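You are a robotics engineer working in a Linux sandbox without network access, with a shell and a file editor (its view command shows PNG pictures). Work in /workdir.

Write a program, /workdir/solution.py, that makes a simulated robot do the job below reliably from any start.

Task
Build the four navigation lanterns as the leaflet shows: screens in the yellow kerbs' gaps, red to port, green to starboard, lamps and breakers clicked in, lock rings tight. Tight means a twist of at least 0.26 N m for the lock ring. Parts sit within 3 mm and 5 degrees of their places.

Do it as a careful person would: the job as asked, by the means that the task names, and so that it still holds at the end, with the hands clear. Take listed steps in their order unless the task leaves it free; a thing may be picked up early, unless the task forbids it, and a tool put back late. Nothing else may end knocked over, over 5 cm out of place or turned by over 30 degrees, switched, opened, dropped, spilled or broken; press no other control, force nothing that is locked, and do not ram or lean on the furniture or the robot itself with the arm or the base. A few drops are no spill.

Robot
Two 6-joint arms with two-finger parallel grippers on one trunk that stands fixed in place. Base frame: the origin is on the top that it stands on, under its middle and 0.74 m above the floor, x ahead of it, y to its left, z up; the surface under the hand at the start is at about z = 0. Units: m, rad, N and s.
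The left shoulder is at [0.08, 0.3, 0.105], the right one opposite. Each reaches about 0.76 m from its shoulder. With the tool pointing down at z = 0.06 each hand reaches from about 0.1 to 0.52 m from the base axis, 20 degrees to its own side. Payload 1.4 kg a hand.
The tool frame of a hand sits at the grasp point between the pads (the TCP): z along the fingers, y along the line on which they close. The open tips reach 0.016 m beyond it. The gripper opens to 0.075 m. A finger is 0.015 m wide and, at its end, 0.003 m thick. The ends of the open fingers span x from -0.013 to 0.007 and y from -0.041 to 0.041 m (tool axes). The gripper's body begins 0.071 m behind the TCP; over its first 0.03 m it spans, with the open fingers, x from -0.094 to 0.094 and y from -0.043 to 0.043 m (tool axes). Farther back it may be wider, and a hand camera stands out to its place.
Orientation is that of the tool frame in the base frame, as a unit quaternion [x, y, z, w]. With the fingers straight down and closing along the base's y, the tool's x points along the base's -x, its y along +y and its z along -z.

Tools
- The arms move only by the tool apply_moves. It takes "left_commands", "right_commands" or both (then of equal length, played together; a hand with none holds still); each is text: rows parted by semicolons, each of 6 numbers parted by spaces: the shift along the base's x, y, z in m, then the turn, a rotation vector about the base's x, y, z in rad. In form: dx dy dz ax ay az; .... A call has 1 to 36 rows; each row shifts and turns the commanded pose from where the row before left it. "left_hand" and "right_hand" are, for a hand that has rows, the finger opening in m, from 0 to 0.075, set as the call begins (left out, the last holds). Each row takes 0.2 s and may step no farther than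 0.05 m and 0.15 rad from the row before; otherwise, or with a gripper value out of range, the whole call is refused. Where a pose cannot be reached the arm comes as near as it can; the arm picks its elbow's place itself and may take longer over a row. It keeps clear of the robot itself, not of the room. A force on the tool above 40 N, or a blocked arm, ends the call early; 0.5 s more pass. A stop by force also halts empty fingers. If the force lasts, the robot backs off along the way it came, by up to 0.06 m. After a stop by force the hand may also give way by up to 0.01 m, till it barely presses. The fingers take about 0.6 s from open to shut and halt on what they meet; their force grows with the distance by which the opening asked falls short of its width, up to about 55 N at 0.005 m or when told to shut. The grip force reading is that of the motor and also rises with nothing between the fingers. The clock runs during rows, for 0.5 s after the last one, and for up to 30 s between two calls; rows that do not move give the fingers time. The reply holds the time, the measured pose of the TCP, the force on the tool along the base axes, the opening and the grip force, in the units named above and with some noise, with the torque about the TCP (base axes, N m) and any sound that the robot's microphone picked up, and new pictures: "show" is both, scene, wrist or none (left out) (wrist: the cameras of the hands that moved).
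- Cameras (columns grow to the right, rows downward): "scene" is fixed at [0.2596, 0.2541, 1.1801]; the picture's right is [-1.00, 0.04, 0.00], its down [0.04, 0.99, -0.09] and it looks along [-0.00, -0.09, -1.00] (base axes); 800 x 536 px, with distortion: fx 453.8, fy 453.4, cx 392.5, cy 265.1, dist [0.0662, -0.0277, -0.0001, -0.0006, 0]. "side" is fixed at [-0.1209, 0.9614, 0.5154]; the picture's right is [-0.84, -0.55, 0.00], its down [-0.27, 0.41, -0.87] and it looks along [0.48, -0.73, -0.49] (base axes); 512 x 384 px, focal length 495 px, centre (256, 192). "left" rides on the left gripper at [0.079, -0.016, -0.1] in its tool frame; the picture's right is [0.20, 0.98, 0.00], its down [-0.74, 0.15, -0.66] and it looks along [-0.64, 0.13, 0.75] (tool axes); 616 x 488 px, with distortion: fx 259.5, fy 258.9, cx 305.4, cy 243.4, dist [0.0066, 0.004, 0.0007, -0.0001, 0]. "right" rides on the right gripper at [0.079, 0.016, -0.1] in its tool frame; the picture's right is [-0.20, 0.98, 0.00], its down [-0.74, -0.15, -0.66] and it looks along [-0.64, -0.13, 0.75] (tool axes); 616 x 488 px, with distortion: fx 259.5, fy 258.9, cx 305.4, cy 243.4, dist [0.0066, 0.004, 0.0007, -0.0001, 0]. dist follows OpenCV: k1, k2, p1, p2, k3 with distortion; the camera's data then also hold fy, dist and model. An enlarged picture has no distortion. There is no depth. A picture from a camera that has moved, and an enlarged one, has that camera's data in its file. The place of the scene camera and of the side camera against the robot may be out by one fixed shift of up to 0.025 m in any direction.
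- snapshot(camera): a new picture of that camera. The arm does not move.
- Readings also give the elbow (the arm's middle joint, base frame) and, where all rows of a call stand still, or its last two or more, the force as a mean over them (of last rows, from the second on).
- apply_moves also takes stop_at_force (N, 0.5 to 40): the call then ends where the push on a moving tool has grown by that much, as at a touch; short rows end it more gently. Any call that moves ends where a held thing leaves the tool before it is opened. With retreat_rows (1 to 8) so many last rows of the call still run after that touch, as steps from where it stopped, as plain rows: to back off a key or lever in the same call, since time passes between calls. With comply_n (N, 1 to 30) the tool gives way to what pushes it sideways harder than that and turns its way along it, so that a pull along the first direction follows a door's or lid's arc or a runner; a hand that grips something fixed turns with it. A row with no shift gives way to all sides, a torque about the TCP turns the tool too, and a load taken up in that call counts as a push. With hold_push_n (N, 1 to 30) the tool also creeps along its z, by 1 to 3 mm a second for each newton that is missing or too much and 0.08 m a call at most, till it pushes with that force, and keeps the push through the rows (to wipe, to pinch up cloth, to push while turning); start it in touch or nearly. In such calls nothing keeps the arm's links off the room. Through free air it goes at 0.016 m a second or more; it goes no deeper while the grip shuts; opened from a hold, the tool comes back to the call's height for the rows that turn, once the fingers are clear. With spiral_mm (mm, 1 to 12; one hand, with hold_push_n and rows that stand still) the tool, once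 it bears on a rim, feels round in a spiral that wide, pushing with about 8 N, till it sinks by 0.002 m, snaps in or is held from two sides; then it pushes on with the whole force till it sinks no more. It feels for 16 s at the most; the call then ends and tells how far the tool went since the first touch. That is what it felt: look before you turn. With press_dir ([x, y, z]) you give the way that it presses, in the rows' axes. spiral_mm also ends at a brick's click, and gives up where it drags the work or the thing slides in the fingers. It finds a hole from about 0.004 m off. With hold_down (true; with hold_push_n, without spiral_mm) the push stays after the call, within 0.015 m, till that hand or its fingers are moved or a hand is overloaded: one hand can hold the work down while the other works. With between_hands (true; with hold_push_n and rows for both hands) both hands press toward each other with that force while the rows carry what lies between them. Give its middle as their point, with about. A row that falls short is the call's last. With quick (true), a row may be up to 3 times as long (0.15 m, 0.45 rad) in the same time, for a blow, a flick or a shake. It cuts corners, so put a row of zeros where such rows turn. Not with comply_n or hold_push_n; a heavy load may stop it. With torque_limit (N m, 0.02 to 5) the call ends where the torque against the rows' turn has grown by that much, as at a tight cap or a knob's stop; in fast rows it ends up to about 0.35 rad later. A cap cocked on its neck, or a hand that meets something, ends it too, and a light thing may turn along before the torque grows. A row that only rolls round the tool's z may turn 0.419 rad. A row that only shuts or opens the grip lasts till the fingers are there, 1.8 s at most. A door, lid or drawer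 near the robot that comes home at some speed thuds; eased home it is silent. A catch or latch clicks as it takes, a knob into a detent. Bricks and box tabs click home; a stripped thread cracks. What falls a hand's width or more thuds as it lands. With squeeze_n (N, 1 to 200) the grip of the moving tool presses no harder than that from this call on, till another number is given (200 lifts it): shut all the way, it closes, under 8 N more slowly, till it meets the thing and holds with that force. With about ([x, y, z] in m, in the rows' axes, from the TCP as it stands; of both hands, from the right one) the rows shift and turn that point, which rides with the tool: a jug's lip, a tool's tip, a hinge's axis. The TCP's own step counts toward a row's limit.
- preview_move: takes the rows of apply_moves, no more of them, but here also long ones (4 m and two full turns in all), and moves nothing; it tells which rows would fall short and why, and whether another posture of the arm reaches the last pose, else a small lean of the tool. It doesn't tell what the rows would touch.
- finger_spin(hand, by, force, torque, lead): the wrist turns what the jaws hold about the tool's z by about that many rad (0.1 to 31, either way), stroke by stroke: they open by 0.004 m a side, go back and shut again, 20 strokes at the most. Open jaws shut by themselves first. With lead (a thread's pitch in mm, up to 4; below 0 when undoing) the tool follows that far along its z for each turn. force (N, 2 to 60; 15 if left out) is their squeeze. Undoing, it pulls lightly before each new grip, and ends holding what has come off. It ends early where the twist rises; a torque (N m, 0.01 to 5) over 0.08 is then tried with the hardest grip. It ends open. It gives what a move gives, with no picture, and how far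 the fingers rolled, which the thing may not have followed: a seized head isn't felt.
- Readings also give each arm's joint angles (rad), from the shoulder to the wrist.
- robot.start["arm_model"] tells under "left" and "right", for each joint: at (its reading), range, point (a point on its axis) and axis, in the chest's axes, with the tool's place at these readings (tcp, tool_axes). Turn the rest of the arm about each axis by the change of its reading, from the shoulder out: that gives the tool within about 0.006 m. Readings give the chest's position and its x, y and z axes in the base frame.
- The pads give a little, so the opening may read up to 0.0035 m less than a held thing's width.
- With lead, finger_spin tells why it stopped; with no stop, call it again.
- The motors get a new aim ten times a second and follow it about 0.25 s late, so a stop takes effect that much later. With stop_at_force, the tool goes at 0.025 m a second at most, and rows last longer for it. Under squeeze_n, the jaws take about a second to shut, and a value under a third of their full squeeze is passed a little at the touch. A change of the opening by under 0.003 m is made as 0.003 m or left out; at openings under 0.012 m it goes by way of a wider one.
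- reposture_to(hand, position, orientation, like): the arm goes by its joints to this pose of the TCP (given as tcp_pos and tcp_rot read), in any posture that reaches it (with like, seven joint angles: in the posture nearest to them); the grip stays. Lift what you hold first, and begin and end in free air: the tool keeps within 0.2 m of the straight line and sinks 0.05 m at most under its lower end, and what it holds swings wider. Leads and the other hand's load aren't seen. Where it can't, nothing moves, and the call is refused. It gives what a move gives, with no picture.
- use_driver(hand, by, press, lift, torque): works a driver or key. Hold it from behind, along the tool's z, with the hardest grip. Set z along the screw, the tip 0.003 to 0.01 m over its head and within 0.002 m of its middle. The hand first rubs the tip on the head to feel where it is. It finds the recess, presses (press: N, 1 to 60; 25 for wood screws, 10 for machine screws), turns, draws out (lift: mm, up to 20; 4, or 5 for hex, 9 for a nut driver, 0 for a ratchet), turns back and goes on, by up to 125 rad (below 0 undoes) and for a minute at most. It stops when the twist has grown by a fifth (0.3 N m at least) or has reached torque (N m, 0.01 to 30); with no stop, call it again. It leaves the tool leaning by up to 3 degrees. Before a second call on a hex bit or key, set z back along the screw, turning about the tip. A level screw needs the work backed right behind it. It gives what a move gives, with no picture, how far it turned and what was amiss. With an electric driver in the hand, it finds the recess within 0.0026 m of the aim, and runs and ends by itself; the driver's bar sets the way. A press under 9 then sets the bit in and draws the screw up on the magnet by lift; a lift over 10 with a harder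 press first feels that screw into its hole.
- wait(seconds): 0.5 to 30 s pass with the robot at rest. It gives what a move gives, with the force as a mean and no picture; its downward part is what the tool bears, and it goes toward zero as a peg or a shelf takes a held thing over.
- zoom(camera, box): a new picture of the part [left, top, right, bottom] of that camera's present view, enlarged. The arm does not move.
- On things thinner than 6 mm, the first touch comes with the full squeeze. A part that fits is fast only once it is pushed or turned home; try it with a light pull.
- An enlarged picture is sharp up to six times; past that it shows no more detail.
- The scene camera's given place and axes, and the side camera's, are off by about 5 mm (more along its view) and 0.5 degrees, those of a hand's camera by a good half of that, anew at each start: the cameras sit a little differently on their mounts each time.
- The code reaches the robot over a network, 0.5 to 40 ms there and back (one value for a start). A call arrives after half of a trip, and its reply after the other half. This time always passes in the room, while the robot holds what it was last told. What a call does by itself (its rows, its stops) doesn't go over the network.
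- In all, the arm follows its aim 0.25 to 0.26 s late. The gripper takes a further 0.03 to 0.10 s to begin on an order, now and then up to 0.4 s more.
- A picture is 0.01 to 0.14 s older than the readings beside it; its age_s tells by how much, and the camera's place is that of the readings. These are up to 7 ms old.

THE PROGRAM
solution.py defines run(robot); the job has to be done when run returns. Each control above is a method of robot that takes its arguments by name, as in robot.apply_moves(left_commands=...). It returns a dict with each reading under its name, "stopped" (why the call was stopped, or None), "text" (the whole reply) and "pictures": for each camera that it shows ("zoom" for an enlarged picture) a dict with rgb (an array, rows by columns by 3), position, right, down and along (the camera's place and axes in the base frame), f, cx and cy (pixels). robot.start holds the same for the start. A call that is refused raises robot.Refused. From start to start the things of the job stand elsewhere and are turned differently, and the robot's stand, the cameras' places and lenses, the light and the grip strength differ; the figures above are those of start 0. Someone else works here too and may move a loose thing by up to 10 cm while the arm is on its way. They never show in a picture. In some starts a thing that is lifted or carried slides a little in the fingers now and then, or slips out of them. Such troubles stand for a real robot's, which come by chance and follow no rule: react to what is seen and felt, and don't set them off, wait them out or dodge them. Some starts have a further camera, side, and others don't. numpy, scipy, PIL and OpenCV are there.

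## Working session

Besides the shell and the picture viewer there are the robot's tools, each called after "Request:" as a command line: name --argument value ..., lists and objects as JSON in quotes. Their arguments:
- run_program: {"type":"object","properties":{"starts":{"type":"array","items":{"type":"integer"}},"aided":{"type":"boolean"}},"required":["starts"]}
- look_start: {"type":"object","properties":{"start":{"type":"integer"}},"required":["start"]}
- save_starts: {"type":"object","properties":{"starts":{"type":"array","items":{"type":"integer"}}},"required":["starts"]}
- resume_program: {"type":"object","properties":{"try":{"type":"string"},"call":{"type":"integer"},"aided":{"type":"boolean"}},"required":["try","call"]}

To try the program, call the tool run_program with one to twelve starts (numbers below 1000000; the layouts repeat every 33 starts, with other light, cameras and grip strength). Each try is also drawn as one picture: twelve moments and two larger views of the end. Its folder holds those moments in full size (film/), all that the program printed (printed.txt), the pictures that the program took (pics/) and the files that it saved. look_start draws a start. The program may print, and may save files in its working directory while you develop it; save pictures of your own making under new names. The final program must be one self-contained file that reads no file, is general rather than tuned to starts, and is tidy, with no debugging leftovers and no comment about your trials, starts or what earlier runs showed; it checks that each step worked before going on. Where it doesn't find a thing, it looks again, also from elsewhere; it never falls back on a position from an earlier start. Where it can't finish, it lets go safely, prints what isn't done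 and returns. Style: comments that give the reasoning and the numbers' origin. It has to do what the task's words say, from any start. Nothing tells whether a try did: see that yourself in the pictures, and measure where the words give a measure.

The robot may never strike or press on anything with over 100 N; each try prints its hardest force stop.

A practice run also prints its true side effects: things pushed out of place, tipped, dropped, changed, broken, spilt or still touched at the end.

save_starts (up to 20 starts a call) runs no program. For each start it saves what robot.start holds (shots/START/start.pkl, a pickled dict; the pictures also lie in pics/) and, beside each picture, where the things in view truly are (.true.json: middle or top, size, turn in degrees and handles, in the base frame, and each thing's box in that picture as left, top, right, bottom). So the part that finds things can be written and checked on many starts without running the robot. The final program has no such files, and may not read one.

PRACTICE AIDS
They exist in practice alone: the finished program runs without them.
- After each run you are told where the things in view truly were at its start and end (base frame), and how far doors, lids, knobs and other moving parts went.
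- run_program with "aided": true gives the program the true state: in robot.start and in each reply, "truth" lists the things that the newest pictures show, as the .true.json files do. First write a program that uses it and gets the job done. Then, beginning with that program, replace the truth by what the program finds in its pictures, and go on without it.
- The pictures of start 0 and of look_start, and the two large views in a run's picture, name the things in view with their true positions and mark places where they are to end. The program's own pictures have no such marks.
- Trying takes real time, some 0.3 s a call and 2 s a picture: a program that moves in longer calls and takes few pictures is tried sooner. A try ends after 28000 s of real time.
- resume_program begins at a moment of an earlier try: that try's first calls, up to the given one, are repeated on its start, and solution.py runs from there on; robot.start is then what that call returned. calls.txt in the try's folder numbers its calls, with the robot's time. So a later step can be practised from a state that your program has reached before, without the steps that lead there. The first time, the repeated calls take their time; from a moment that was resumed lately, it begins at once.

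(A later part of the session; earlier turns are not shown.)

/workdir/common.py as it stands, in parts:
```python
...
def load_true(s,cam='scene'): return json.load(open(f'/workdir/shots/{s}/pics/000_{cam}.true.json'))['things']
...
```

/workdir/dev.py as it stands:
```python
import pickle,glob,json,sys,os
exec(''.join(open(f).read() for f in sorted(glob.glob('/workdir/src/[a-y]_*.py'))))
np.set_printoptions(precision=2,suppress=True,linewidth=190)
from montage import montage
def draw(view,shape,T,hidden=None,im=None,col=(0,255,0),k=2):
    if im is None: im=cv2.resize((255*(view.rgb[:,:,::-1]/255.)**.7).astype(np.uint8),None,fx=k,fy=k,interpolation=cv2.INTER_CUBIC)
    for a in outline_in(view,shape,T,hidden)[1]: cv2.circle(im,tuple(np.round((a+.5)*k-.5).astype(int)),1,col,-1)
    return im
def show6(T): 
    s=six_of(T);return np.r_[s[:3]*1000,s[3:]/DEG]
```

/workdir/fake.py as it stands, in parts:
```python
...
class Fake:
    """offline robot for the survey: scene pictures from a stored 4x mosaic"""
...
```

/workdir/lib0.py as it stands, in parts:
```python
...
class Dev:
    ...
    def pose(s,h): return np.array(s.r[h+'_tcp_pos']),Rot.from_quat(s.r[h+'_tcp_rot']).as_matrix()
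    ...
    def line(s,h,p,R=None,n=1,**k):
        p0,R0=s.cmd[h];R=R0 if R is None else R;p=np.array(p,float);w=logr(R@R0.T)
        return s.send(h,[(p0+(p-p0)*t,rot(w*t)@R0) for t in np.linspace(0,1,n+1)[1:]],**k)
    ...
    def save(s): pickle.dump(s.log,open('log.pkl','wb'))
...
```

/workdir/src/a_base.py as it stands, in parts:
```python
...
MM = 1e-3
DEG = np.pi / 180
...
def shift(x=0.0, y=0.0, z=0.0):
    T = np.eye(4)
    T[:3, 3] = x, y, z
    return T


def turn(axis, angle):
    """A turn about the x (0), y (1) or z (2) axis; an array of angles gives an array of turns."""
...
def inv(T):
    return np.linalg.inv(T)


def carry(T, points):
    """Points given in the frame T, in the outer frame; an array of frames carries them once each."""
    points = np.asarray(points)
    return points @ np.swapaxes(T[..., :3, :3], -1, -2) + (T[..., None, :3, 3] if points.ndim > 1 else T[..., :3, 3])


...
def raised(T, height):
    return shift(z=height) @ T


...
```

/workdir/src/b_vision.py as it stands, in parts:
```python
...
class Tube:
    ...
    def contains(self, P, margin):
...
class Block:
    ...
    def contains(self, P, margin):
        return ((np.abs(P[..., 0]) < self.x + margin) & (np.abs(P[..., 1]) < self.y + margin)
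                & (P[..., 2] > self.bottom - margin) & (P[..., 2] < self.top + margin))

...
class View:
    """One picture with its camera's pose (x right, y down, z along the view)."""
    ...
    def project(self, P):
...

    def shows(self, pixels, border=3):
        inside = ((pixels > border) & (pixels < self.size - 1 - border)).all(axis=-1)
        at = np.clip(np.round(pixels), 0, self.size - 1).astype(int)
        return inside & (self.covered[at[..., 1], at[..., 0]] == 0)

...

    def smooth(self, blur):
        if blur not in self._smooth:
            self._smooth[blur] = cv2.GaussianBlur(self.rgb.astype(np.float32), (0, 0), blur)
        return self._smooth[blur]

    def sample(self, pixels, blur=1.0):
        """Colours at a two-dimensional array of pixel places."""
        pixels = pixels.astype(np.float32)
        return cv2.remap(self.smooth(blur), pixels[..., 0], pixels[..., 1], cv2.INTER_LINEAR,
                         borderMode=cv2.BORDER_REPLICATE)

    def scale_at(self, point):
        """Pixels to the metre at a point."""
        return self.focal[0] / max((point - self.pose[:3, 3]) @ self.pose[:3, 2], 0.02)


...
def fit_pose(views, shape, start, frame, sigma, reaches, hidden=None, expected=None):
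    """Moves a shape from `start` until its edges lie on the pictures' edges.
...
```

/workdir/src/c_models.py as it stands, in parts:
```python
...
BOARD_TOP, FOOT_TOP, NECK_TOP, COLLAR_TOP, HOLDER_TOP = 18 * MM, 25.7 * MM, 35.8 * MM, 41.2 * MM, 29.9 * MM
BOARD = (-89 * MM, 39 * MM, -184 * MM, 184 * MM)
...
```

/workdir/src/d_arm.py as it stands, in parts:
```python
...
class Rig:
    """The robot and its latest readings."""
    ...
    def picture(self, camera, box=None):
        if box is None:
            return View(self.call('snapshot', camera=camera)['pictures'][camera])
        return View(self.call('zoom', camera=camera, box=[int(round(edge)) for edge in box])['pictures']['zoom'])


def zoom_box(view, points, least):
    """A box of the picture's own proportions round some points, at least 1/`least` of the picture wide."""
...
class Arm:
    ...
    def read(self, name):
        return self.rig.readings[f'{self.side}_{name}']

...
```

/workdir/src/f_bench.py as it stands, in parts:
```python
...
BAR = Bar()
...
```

View /tmp/m1.png

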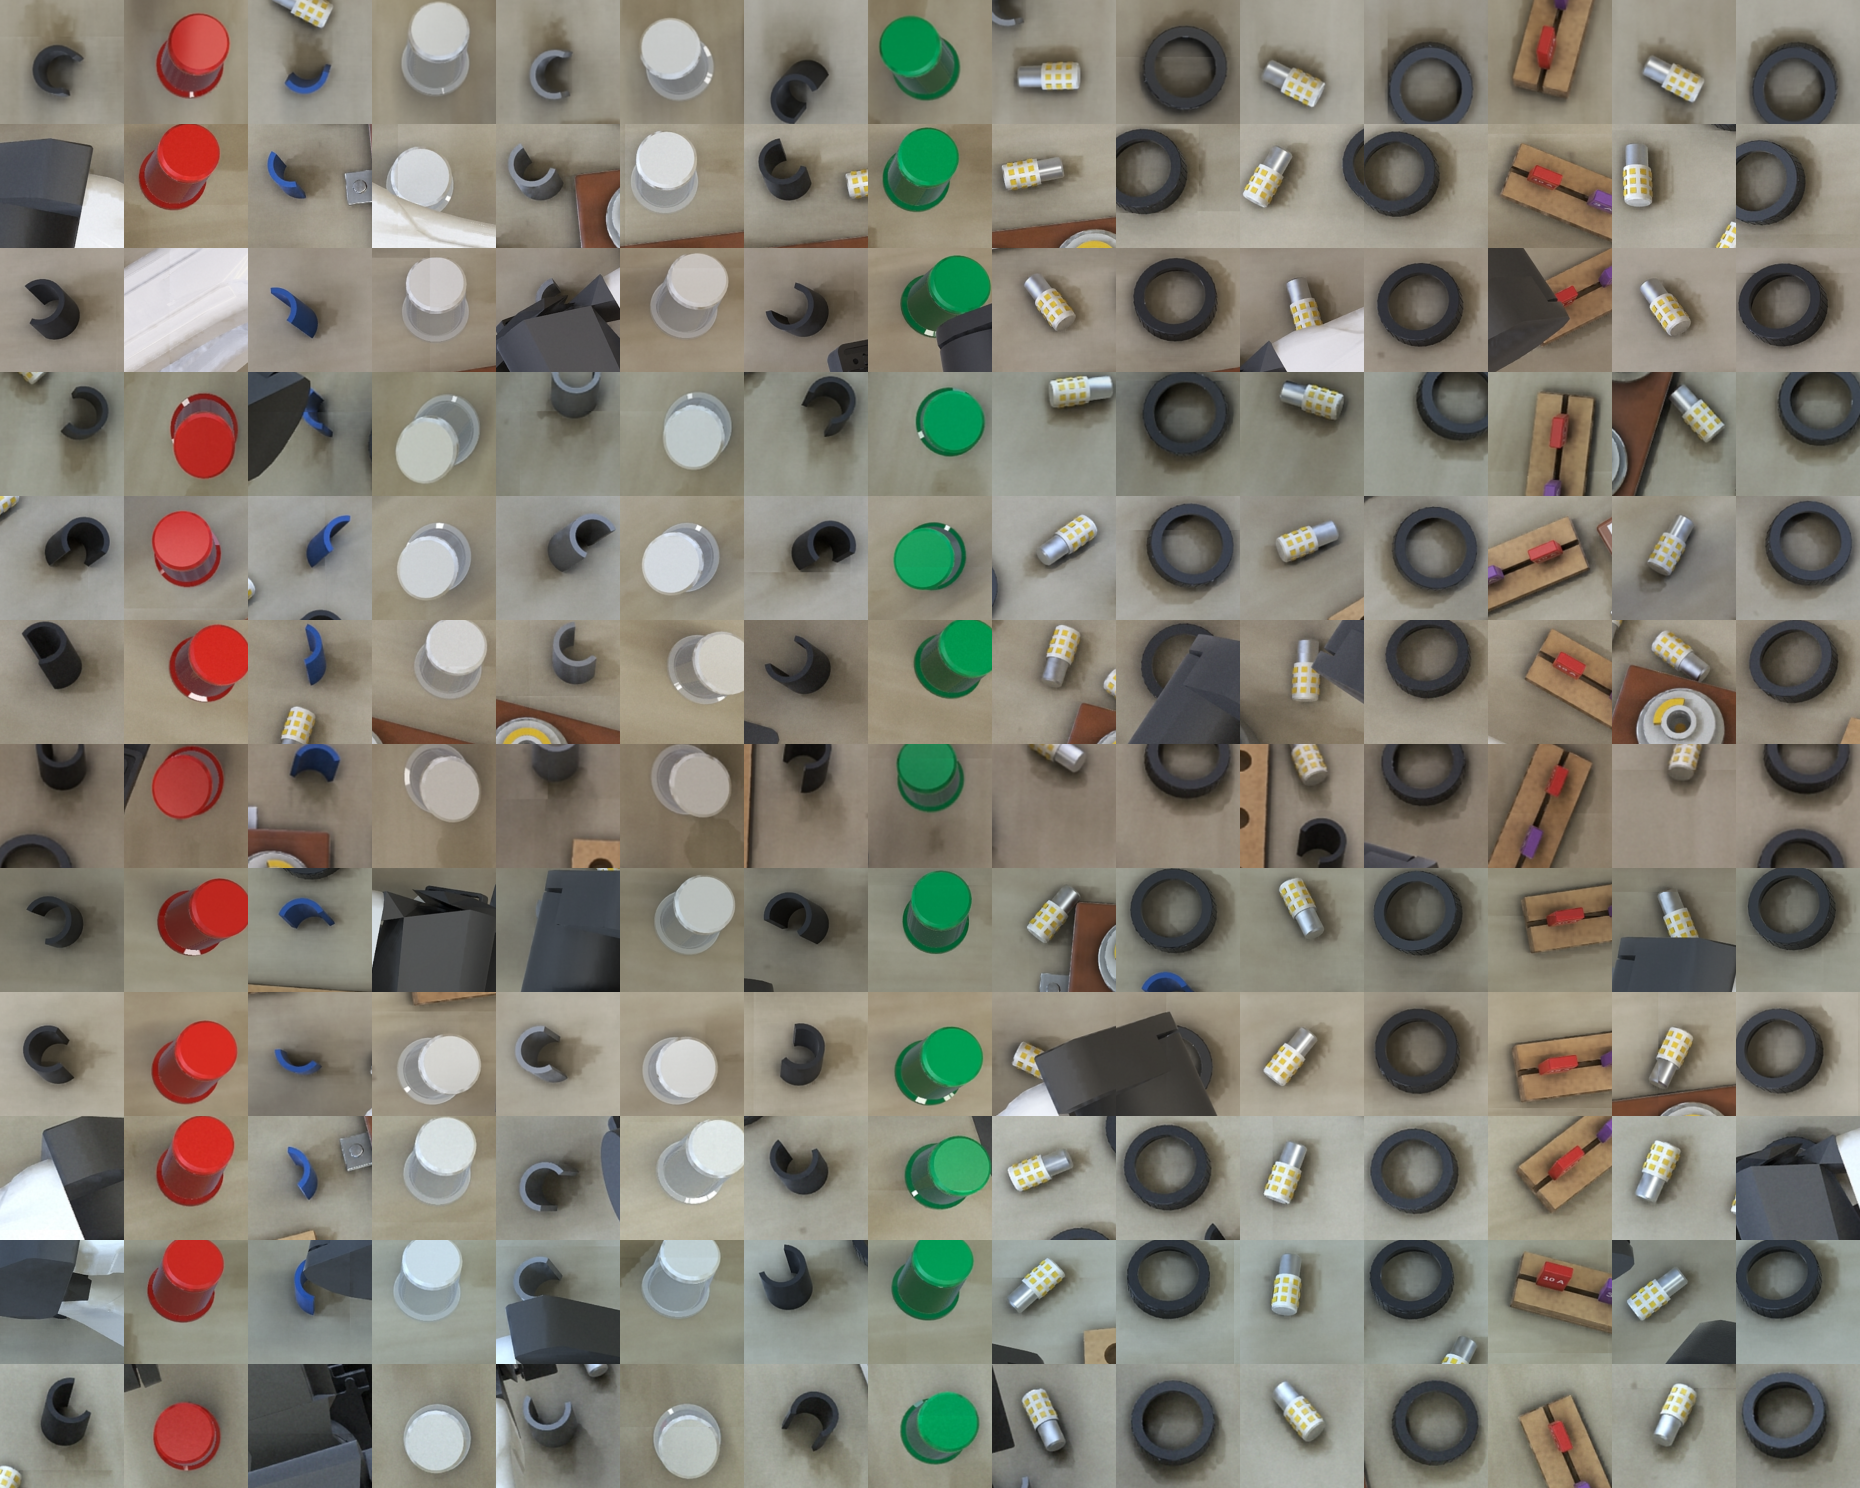

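```bash
cd /workdir && cat > t11.py <<'EOF'
from fake import *
for s in (1,2,6,7):
    F=Fake(f'runs/012_start{s}');v=View(F.whole);print(s,F.whole['rgb'].shape,{k:F.whole[k] for k in('f','cx','cy','dist')})
    for t in F.tiles:
        z=View(t);H,W=t['rgb'].shape[:2]
        u,w=np.meshgrid(np.arange(0,W,2),np.arange(0,H,2));d=np.stack([(u+.5-z.centre[0])/z.focal[0],(w+.5-z.centre[1])/z.focal[1],np.ones(u.shape)],-1)
        P=carry(z.pose,d.reshape(-1,3)).reshape(d.shape);a=v.sample(v.project(P),.3).mean(-1);b=cv2.GaussianBlur(cv2.resize(t['rgb'],(u.shape[1],u.shape[0]),interpolation=cv2.INTER_AREA).astype(np.float32).mean(-1),(0,0),1)
        M=np.eye(2,3,dtype=np.float32)
        try: cc,M=cv2.findTransformECC(a,b,M,cv2.MOTION_TRANSLATION,(3,100,1e-5),None,5)
        except: cc=0
        print('  ',t['rgb'].shape[:2],t['f'],t['cx'],t['cy'],M[:,2]/2,round(cc,3),round(b.mean()/a.mean(),3))
EOF
python3 t11.py
```

```text
1 (536, 800, 3) {'f': 642.7, 'cx': 392.5, 'cy': 265.1, 'dist': [0.0662, -0.0277, -0.0001, -0.0006, 0]}
   (538, 800) 2598.2 1558.3 1056.0 [-0.03 -0.02] 0.976 1.008
   (538, 800) 2592.1 769.5 1060.5 [-0.05 -0.05] 0.991 0.952
   (538, 800) 2592.1 -30.2 1060.5 [-0.08 -0.08] 0.993 1.008
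   (538, 800) 2598.2 -819.2 1056.0 [-0.17 -0.05] 0.995 0.998
   (538, 800) 2598.2 1562.4 525.8 [-0.1  -0.25] 0.976 1.004
   (538, 800) 2584.1 769.3 525.9 [-0.09 -0.02] 0.983 1.028
   (538, 800) 2584.1 -29.9 525.9 [-0.14 -0.01] 0.984 1.013
   (538, 800) 2598.2 -819.4 525.8 [-0.16 -0.08] 0.992 0.994
   (538, 800) 2598.2 1562.4 -11.8 [-0.02 -0.04] 0.997 1.005
   (538, 800) 2584.1 769.3 -11.7 [ 0.01 -0.15] 0.991 1.016
   (538, 800) 2584.1 -29.9 -11.7 [-0.17 -0.02] 0.994 1.011
   (538, 800) 2599.7 -820.3 -11.8 [-0.09  0.05] 0.994 0.992
   (538, 800) 2598.2 1558.1 -541.6 [-0.11 -0.12] 0.99 1.012
   (538, 800) 2592.1 769.5 -546.3 [-0.03 -0.16] 0.991 1.017
   (538, 800) 2593.1 -30.2 -546.5 [-0.02 -0.12] 0.989 1.005
   (538, 800) 2599.7 -819.9 -542.3 [-0.04 -0.12] 0.96 0.988
2 (536, 800, 3) {'f': 673.0, 'cx': 392.5, 'cy': 265.1, 'dist': [0.0662, -0.0277, -0.0001, -0.0006, 0]}
   (538, 800) 2718.6 1559.3 1056.6 [-0.08  0.03] 0.975 1.035
   (538, 800) 2712.9 769.6 1060.8 [-0.09 -0.03] 0.991 0.939
   (538, 800) 2712.9 -30.1 1060.8 [-0.11 -0.07] 0.991 1.014
   (538, 800) 2718.6 -818.4 1056.6 [-0.07  0.02] 0.997 1.014
   (538, 800) 2718.6 1562.9 525.8 [-0.04 -0.04] 0.984 1.02
   (538, 800) 2704.0 769.3 525.9 [-0.08 -0.06] 0.984 1.033
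   (538, 800) 2704.0 -29.9 525.9 [-0.12  0.04] 0.991 1.012
   (538, 800) 2718.6 -818.4 525.8 [-0.11 -0.04] 0.996 1.006
   (538, 800) 2718.6 1562.9 -11.8 [-0.08 -0.04] 0.985 1.005
   (538, 800) 2704.0 769.3 -11.7 [-0.01 -0.01] 0.996 1.004
   (538, 800) 2704.0 -29.9 -11.7 [-0.07 -0.11] 0.993 0.998
   (538, 800) 2718.6 -818.4 -11.8 [-0.05 -0.01] 0.997 0.994
   (538, 800) 2718.6 1559.1 -542.3 [-0.1  -0.01] 0.994 0.99
   (538, 800) 2712.9 769.6 -546.7 [-0.1  -0.03] 0.994 0.983
   (538, 800) 2714.0 -30.5 -547.0 [-0.17 -0.02] 0.968 0.979
   (538, 800) 2718.6 -818.4 -542.3 [-0.08  0.  ] 0.997 0.977
6 (536, 800, 3) {'f': 410.9, 'cx': 392.5, 'cy': 265.1, 'dist': [0.0662, -0.0277, -0.0001, -0.0006, 0]}
   (538, 800) 1684.7 1556.5 1055.3 [-0.02 -0.04] 0.994 1.044
   (538, 800) 1673.7 769.5 1059.7 [-0.02 -0.04] 0.995 0.966
   (538, 800) 1675.0 -30.5 1060.1 [-0.1   0.07] 0.989 0.911
   (538, 800) 1685.8 -819.6 1056.2 [-0.2  0.1] 0.991 0.9
   (538, 800) 1677.6 1557.7 525.8 [ 0.12 -0.5 ] 0.982 0.927
   (538, 800) 1657.7 767.7 525.7 [-0.09  0.06] 0.993 0.904
   (538, 800) 1657.7 -27.9 525.7 [-0.12 -0.03] 0.983 0.898
   (538, 800) 1678.6 -819.9 525.8 [ 0.07 -0.24] 0.977 0.887
   (538, 800) 1678.6 1558.2 -11.8 [-0.05  0.06] 0.947 0.918
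   (538, 800) 1658.6 768.0 -11.6 [-0.08 -0.13] 0.994 0.895
   (538, 800) 1658.6 -28.2 -11.6 [-0.11 -0.08] 0.991 0.887
   (538, 800) 1678.6 -819.9 -11.8 [-0.49  0.19] 0.959 0.879
   (538, 800) 1684.7 1556.5 -541.0 [-0.05 -0.03] 0.947 0.914
   (538, 800) 1674.4 769.5 -545.4 [-0.13 -0.04] 0.992 0.886
   (538, 800) 1675.0 -30.5 -545.7 [-0.05 -0.22] 0.987 0.872
   (538, 800) 1686.8 -820.3 -542.3 [-0.35 -0.02] 0.994 0.87
7 (536, 800, 3) {'f': 624.3, 'cx': 392.5, 'cy': 265.1, 'dist': [0.0662, -0.0277, -0.0001, -0.0006, 0]}
   (538, 800) 2523.6 1557.2 1055.3 [-0.06 -0.29] 0.986 0.965
   (538, 800) 2518.7 769.5 1060.5 [-0.05 -0.06] 0.989 0.95
   (538, 800) 2519.8 -30.2 1060.8 [-0.09 -0.05] 0.993 0.93
   (538, 800) 2525.1 -818.8 1056.0 [-0.12 -0.02] 0.995 0.899
   (538, 800) 2525.1 1562.3 525.8 [-0.23 -0.05] 0.978 0.921
   (538, 800) 2510.0 769.2 525.9 [-0.1  -0.03] 0.981 0.933
   (538, 800) 2510.0 -29.8 525.9 [-0.09 -0.04] 0.987 0.917
   (538, 800) 2525.1 -820.3 525.8 [-0.17 -0.04] 0.994 0.898
   (538, 800) 2525.1 1562.1 -11.8 [-0.05 -0.12] 0.993 0.917
   (538, 800) 2510.0 769.2 -11.7 [-0.09 -0.08] 0.993 0.919
   (538, 800) 2510.0 -29.8 -11.7 [-0.15 -0.04] 0.996 0.914
   (538, 800) 2525.1 -820.3 -11.8 [-0.15  0.09] 0.994 0.893
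   (538, 800) 2525.1 1557.7 -541.6 [-0.06  0.01] 0.997 0.913
   (538, 800) 2519.8 769.5 -546.5 [-0.12  0.04] 0.991 0.912
   (538, 800) 2519.8 -30.2 -546.5 [ 0.03 -0.05] 0.993 0.906
   (538, 800) 2525.1 -818.5 -541.6 [-0.03 -0.01] 0.99 0.892
```

```bash
cd /workdir && python3 - <<'EOF'
import re
p='src/b_vision.py';s=open(p).read()
s=s.replace('''    def shows(self, pixels, border=3):''','''    def on_level(self, pixels, z=0.0):
        """Where some pixels' lines of sight meet a level; distortion is left out, as only whole scene views have much."""
        rays = np.insert((pixels - self.centre) / self.focal, 2, 1, axis=-1) @ self.pose[:3, :3].T
        return self.pose[:3, 3] + rays * (z - self.pose[2, 3]) / np.minimum(rays[..., 2:], -1e-3)

    def shows(self, pixels, border=3):''')
open(p,'w').write(s)
EOF
cat > /tmp/g0.py <<'EOF'
def level_grid(frame, x0, x1, y0, y1, pitch):
    x, y = np.meshgrid(np.arange(x0, x1, pitch), np.arange(y0, y1, pitch), indexing='ij')
    return carry(frame, np.stack([x, y, 0 * x], axis=-1))


def rough_bar(view, around, reach):
    """The bar's pose within `reach` of a pose, by its red-brown board and its pale lanterns and labels."""
    pitch, half = 4 * MM, 0.21
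    board = level_grid(shift(z=BOARD_TOP), -0.11, 0.06, -half, half, pitch)
    on_board = (board[..., 0] > BOARD[0]) & (board[..., 0] < BOARD[1]) & (np.abs(board[..., 1]) < BOARD[3])
    bare = on_board & ~BAR.contains(board, 3 * MM) & (board[..., 0] > -0.068)
    template = np.where(bare, 1, -0.7).astype(np.float32)
    best = -np.inf, None
    for angle in np.arange(-60, 61, 3) * DEG:
        frame = around @ turn(2, angle)
        pixels = view.project(level_grid(raised(frame, BOARD_TOP), -0.11 - reach, 0.06 + reach, -half - reach,
                                         half + reach, pitch))
        red, green, _ = np.moveaxis(np.log(view.sample(pixels) + 5), -1, 0)
        brown = np.clip((red - green - 0.25) / 0.15, 0, 1) * view.shows(pixels)
        _, score, _, (j, i) = cv2.minMaxLoc(cv2.matchTemplate(brown.astype(np.float32), template, cv2.TM_CCORR))
        if score > best[0]:
            best = score, frame @ shift(i * pitch - reach, j * pitch - reach)
    return best[1], best[0] / bare.sum()
EOF
cat > t12.py <<'EOF'
from fake import *
exec(open('/tmp/g0.py').read())
import time
ims=[];out={}
for s in range(12):
    F=Fake(f'runs/012_start{s}');rig=Rig(F);v=rig.picture('scene');t=time.time()
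    T,sc=rough_bar(v,shift(.35,0),.5)
    z=rig.picture('scene',zoom_box(v,carry(T,[(x,y,0) for x in BOARD[:2] for y in BOARD[2:]]),6))
    fit=fit_pose([z],BAR,T,T,[5*MM,5*MM,25*MM,.05*DEG,.05*DEG,2*DEG],np.array([8,5,3,2,1,1])*MM)
    print(s,round(sc,2),show6(T),show6(fit.pose),round(fit.support,2),fit.count,round(time.time()-t,1),v.pose[:3,3],v.focal[0])
    out[s]=fit.pose
    im=v.sample(v.project(level_grid(fit.pose,-.5,.55,-.9,.9,.003)),.3)[::-1,::-1].astype(np.uint8).copy()
    for x in np.arange(-.5,.55,.1): cv2.line(im,(0,int((.55-x)/.003)),(8,int((.55-x)/.003)),(255,0,0) if abs(x)>.01 else (0,0,255),1)
    ims.append(im)
pickle.dump(out,open('/tmp/bars.pkl','wb'))
cv2.imwrite('/tmp/m1.png',np.vstack([np.hstack(ims[k:k+3]) for k in range(0,12,3)])[:,:,::-1])
EOF
python3 t12.py
```

```text
0 0.63 [334.  52.   0.   0.   0.   0.] [333.45  57.45  20.61  -0.     0.01   0.13] 0.95 745 0.6 [0.26 0.25 1.18] 453.8
1 0.83 [ 338. -240.    0.    0.    0.    0.] [ 334.34 -237.67   20.19   -0.01    0.01    0.44] 0.94 868 0.6 [ 0.03 -0.19  1.19] 642.7
2 0.84 [334. 248.   0.   0.   0.   0.] [330.73 248.91  10.1   -0.01   0.01   0.6 ] 0.91 871 0.5 [-0.11  0.3   1.2 ] 673.0
3 0.3 [ 342. -136.    0.    0.    0.    0.] [ 342.75 -138.71   29.35    0.     -0.01    0.17] 0.92 785 0.5 [ 0.37 -0.23  1.2 ] 409.2
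4 0.27 [ 330. -144.    0.    0.    0.    0.] [ 332.77 -147.16   12.4    -0.      0.01    0.31] 0.91 822 0.5 [ 0.44 -0.26  1.18] 572.3
5 0.83 [ 346. -256.    0.    0.    0.    0.] [ 340.57 -256.61   21.82   -0.01   -0.      0.38] 0.92 871 0.6 [-0.01 -0.3   1.16] 674.3
6 0.77 [ 334. -128.    0.    0.    0.    0.] [ 333.76 -132.87   18.34    0.02   -0.      0.17] 0.89 812 0.5 [ 0.22 -0.44  1.17] 410.9
7 0.74 [ 342. -252.    0.    0.    0.    0.] [ 339.36 -253.49    8.88    0.     -0.     -0.08] 0.92 858 0.6 [ 0.03 -0.23  1.21] 624.3
8 0.82 [326.  52.   0.   0.   0.   0.] [323.8   55.13  11.06  -0.     0.02  -0.55] 0.91 856 0.6 [0.09 0.17 1.17] 547.8
9 0.72 [338. 148.   0.   0.   0.   0.] [331.32 149.4   17.98  -0.     0.02   0.31] 0.95 854 0.6 [-0.04  0.28  1.23] 510.2
10 0.48 [ 346. -248.    0.    0.    0.    0.] [ 335.56 -244.27   19.04   -0.01    0.01    0.34] 0.88 857 0.6 [-0.25 -0.1   1.39] 718.3
11 0.48 [334. 248.   0.   0.   0.   0.] [332.31 244.38  16.77  -0.    -0.     0.64] 0.89 846 0.6 [0.15 0.04 1.2 ] 477.7
```

View /tmp/m1.png

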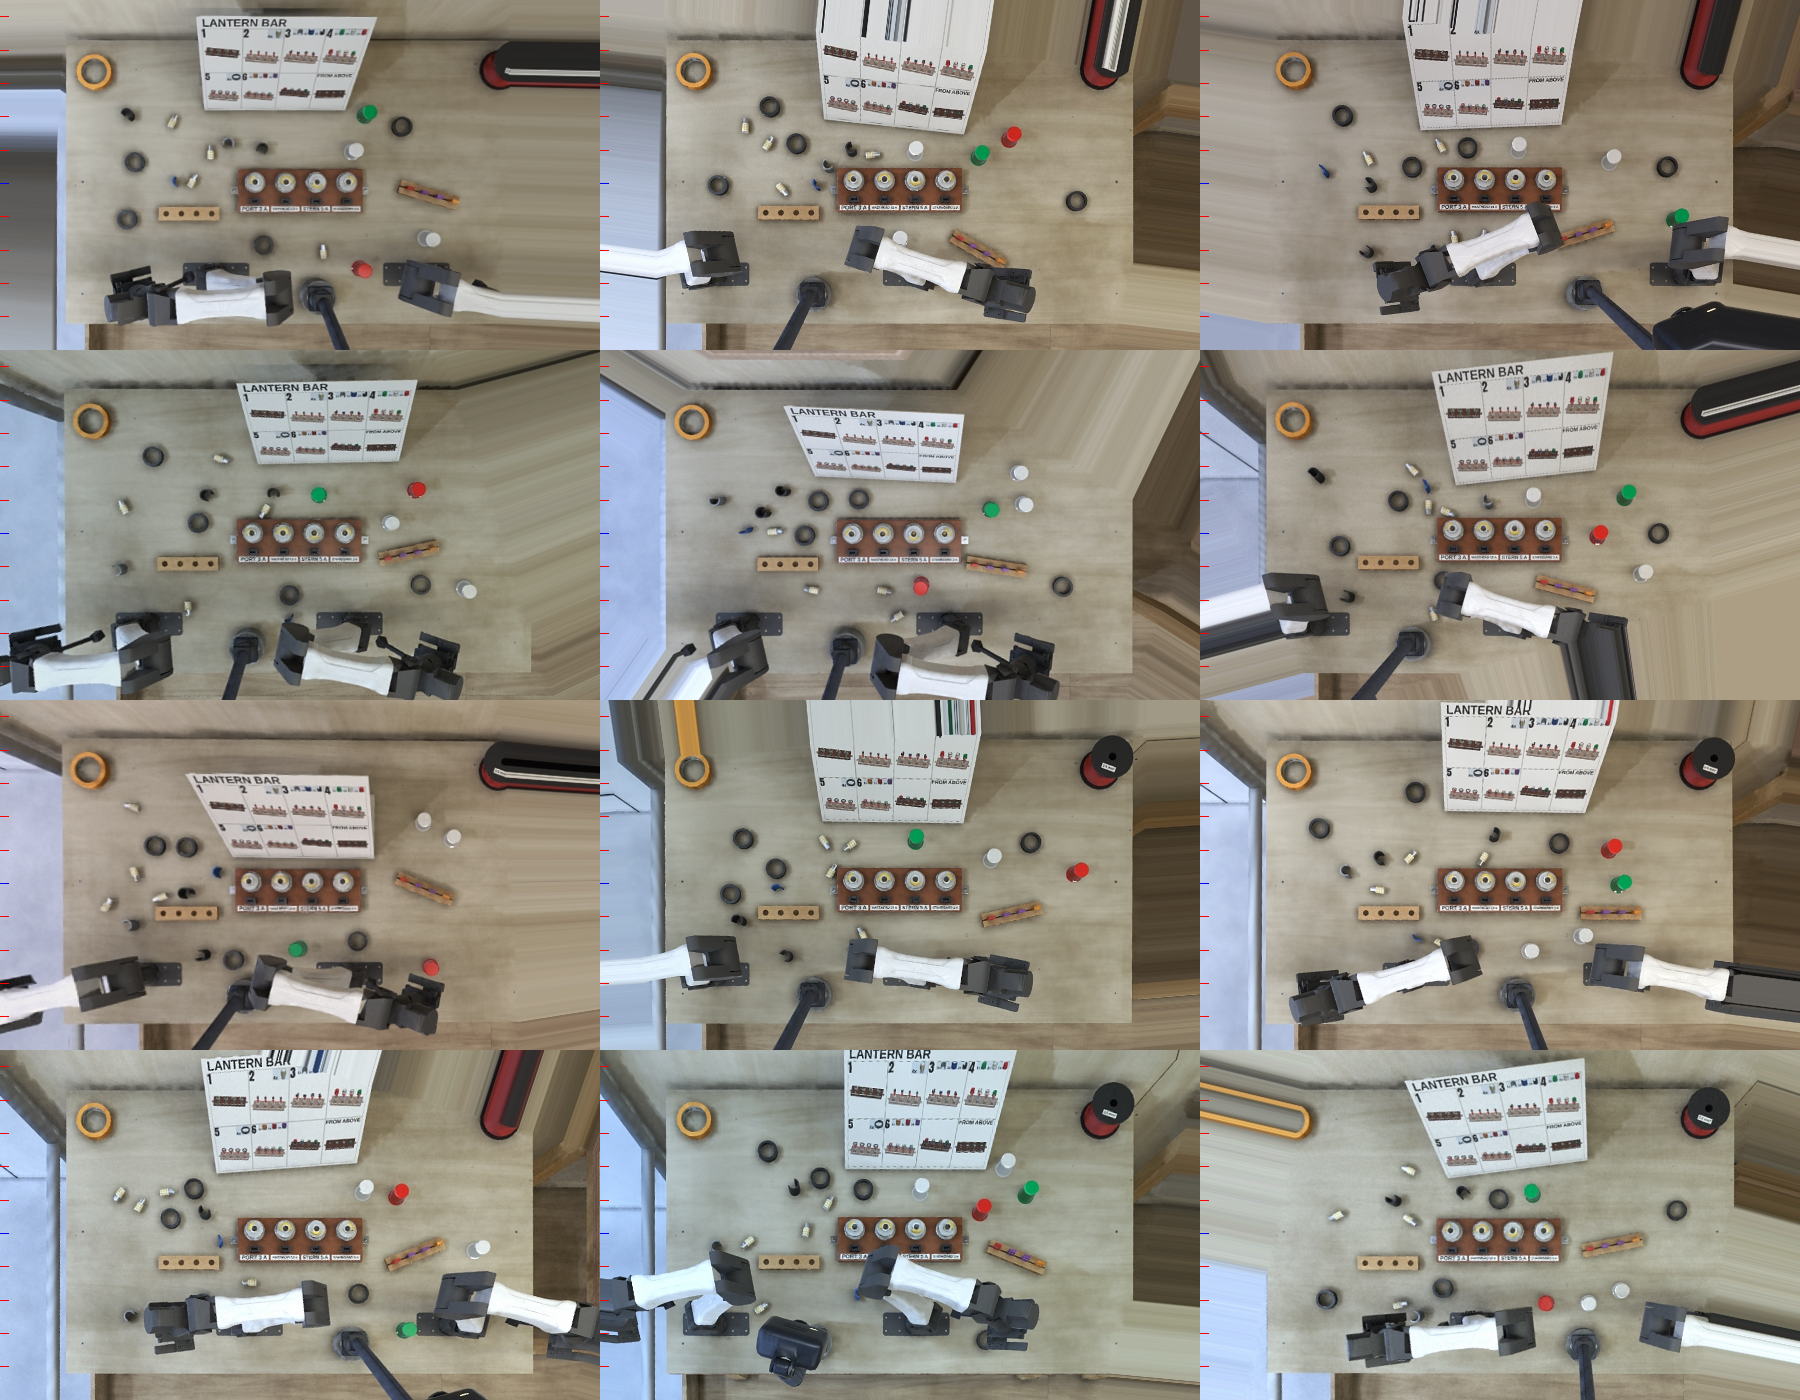

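```bash
cd /workdir && cat >> /tmp/g0.py <<'EOF'


TOP = (-0.425, 0.425, -0.7, 0.7)  # the bench top in the bar's frame; the wall stands at its far edge


def enlarged_scene(rig, correction, bar):
    """The scene camera's view of the bench, pieced together from enlarged pictures at 1.2 pixels a mm or more."""
    whole = rig.picture('scene')
    whole.pose = correction @ whole.pose
    power = int(np.clip(np.ceil(1200 / whole.scale_at(bar[:3, 3])), 2, 4))
    view = whole.enlarged(power)
    bench = whole.project(level_grid(bar, TOP[0] + 0.05, TOP[1] - 0.1, TOP[2] + 0.05, TOP[3] - 0.05, 0.02)).reshape(-1, 2)
    for i, j in np.unique((bench[whole.shows(bench)] / whole.size * power).astype(int), axis=0):
        size = whole.size / power * 1.04
        corner = np.clip((np.array([i, j]) + 0.5) * whole.size / power - size / 2, 0, whole.size - size)
        view.paste(rig.picture('scene', np.r_[corner, corner + size]))
    return view


def tones_of(view, bench):
    """Each pixel's brightness, redness and blueness (log ratios) against the bench's colour round about it."""
    red, green, blue = np.moveaxis(np.log(view.smooth(0.8) + 8), -1, 0)
    tones = np.stack([(red + green + blue) / 3, red - green, blue - (red + green) / 2], axis=-1)
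    tones -= np.median(tones[bench], axis=0)
    small = tones[::8, ::8]
    plain = (bench[::8, ::8] & (np.abs(small) < [0.3, 0.08, 0.15]).all(axis=-1)).astype(np.float32)[..., None]
    spread = len(small) / 25
    local = cv2.GaussianBlur(small * plain, (0, 0), spread) / (cv2.GaussianBlur(plain, (0, 0), spread)[..., None] + 0.01)
    return tones - cv2.resize(local, tuple(view.size))
EOF
python3 - <<'EOF'
p='/workdir/src/b_vision.py';s=open(p).read()
s=s.replace('''    def smooth(self, blur):''','''    def enlarged(self, power):
        """The same view with `power` times the pixels each way and without distortion."""
        large = View({'rgb': np.zeros((*self.size[::-1] * power, 3), np.uint8), 'position': self.pose[:3, 3],
                      **dict(zip(('right', 'down', 'along'), self.pose[:3, :3].T)), 'f': self.focal[0] * power,
                      'cx': (self.centre[0] + 0.5) * power, 'cy': (self.centre[1] + 0.5) * power})
        rays = (np.moveaxis(np.indices(large.size, np.float32), 0, -1).swapaxes(0, 1) - large.centre) / large.focal
        large.rgb = self.sample(self.project(carry(self.pose, np.insert(rays, 2, 1, axis=-1))), 0.3).astype(np.uint8)
        return large

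    def paste(self, piece):
        """Pastes in an enlarged picture from the same camera, brought to this picture's exposure."""
        scale = self.focal / piece.focal
        M = np.c_[np.diag(scale), self.centre - scale * piece.centre]
        inside = cv2.warpAffine(np.ones(piece.rgb.shape[:2], np.uint8), M, tuple(self.size), flags=cv2.INTER_NEAREST) > 0
        colours = cv2.warpAffine(piece.rgb, M, tuple(self.size), borderMode=cv2.BORDER_REPLICATE)[inside]
        gain = np.median((self.rgb[inside] + 1.0) / (colours + 1.0), axis=0)
        self.rgb[inside] = np.minimum(colours * gain, 255)

    def smooth(self, blur):''')
open(p,'w').write(s)
EOF
cat > t13.py <<'EOF'
from fake import *
exec(open('/tmp/g0.py').read())
import time
bars=pickle.load(open('/tmp/bars.pkl','rb'));rows=[];S=[]
for s in range(12):
    F=Fake(f'runs/012_start{s}');rig=Rig(F);t=time.time()
    T=bars[s];C=shift(z=-T[2,3]);bar=C@T
    v=enlarged_scene(rig,C,bar)
    px=np.moveaxis(np.indices(v.size),0,-1).swapaxes(0,1);L=carry(inv(bar),v.on_level(px))
    bench=(np.abs(L[...,0])<.3)&(np.abs(L[...,1])<.65)
    tones=tones_of(v,bench);print(s,v.size,F.n,v.scale_at(bar[:3,3]),round(time.time()-t,1))
    row=[];r2=[]
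    for t in load_true(s):
        c=np.array(t['centre']);k=v.scale_at(c)*.045;u=v.project(c)
        M=np.array([[120/2/k,0,60-u[0]*60/k],[0,60/k,60-u[1]*60/k]])
        row.append(cv2.warpAffine(tones,M,(120,120)))
    rows.append(np.hstack(row))
A=np.vstack(rows);np.save('/tmp/tones.npy',A)
X=A.reshape(-1,3).astype(np.float32)*np.float32([.5,1,1]);fg=np.linalg.norm(X,axis=1)>.08
Y=np.vstack([X[fg][::7],X[~fg][::80]]);_,lab,cen=cv2.kmeans(Y,26,None,(3,50,1e-3),2,cv2.KMEANS_PP_CENTERS)
for c,n in sorted(zip((cen/[.5,1,1]).tolist(),np.bincount(lab.ravel()))): print(np.array(c),n)
im=np.clip(np.stack([A[...,0]*100+150,A[...,1]*400+128,A[...,2]*400+128],-1),0,255).astype(np.uint8)
cv2.imwrite('/tmp/m1.png',im[...,2])
EOF
python3 t13.py
```

```text
0 [3200 2144] 9 1548.014926198672 3.6
1 [2400 1608] 10 1597.1420835350816 2.0
2 [2400 1608] 10 1599.030883320402 1.9
3 [3200 2144] 10 1396.7860248435927 3.2
4 [2400 1608] 10 1457.626427759727 1.8
5 [2400 1608] 10 1703.1060917903055 2.1
6 [3200 2144] 9 1386.5618550522588 3.2
7 [2400 1608] 10 1516.9203680712612 2.2
8 [2400 1608] 10 1388.1115889437876 2.1
9 [2400 1608] 9 1220.6930429778274 2.1
10 [2400 1608] 10 1438.4748530092204 2.2
11 [3200 2144] 11 1589.7681143144925 3.5
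[-1.47 -0.01  0.04] 4800
[-1.1  -2.95  1.03] 2471
[-1.02  0.07 -0.13] 4225
[-0.95 -0.01  0.05] 9608
[-0.91 -2.04  0.62] 645
[-0.87 -0.07  0.2 ] 10494
[-0.69  1.37 -0.72] 2336
[-0.69 -0.37  0.73] 903
[-0.68 -1.48  0.39] 979
[-0.64  0.37 -0.33] 3122
[-0.62  0.05 -0.11] 9305
[-0.62 -0.46  0.08] 1857
[-0.59 -0.03  0.08] 10288
[-0.54  1.03 -0.48] 1746
[-0.54 -1.    0.2 ] 909
[-0.51 -0.09  0.22] 9739
[-0.48  0.76 -0.35] 2104
[-0.44  0.27  0.05] 1306
[-0.38  0.02 -0.05] 16601
[-0.31  0.32  0.49] 1518
[-0.24  0.23 -0.69] 942
[-0.19  0.01 -0.02] 31367
[-0.19  0.16 -0.24] 17394
[-0.01 -0.05  0.14] 7510
[ 0.02 -0.   -0.  ] 19740
[ 0.36 -0.05  0.13] 14994
```

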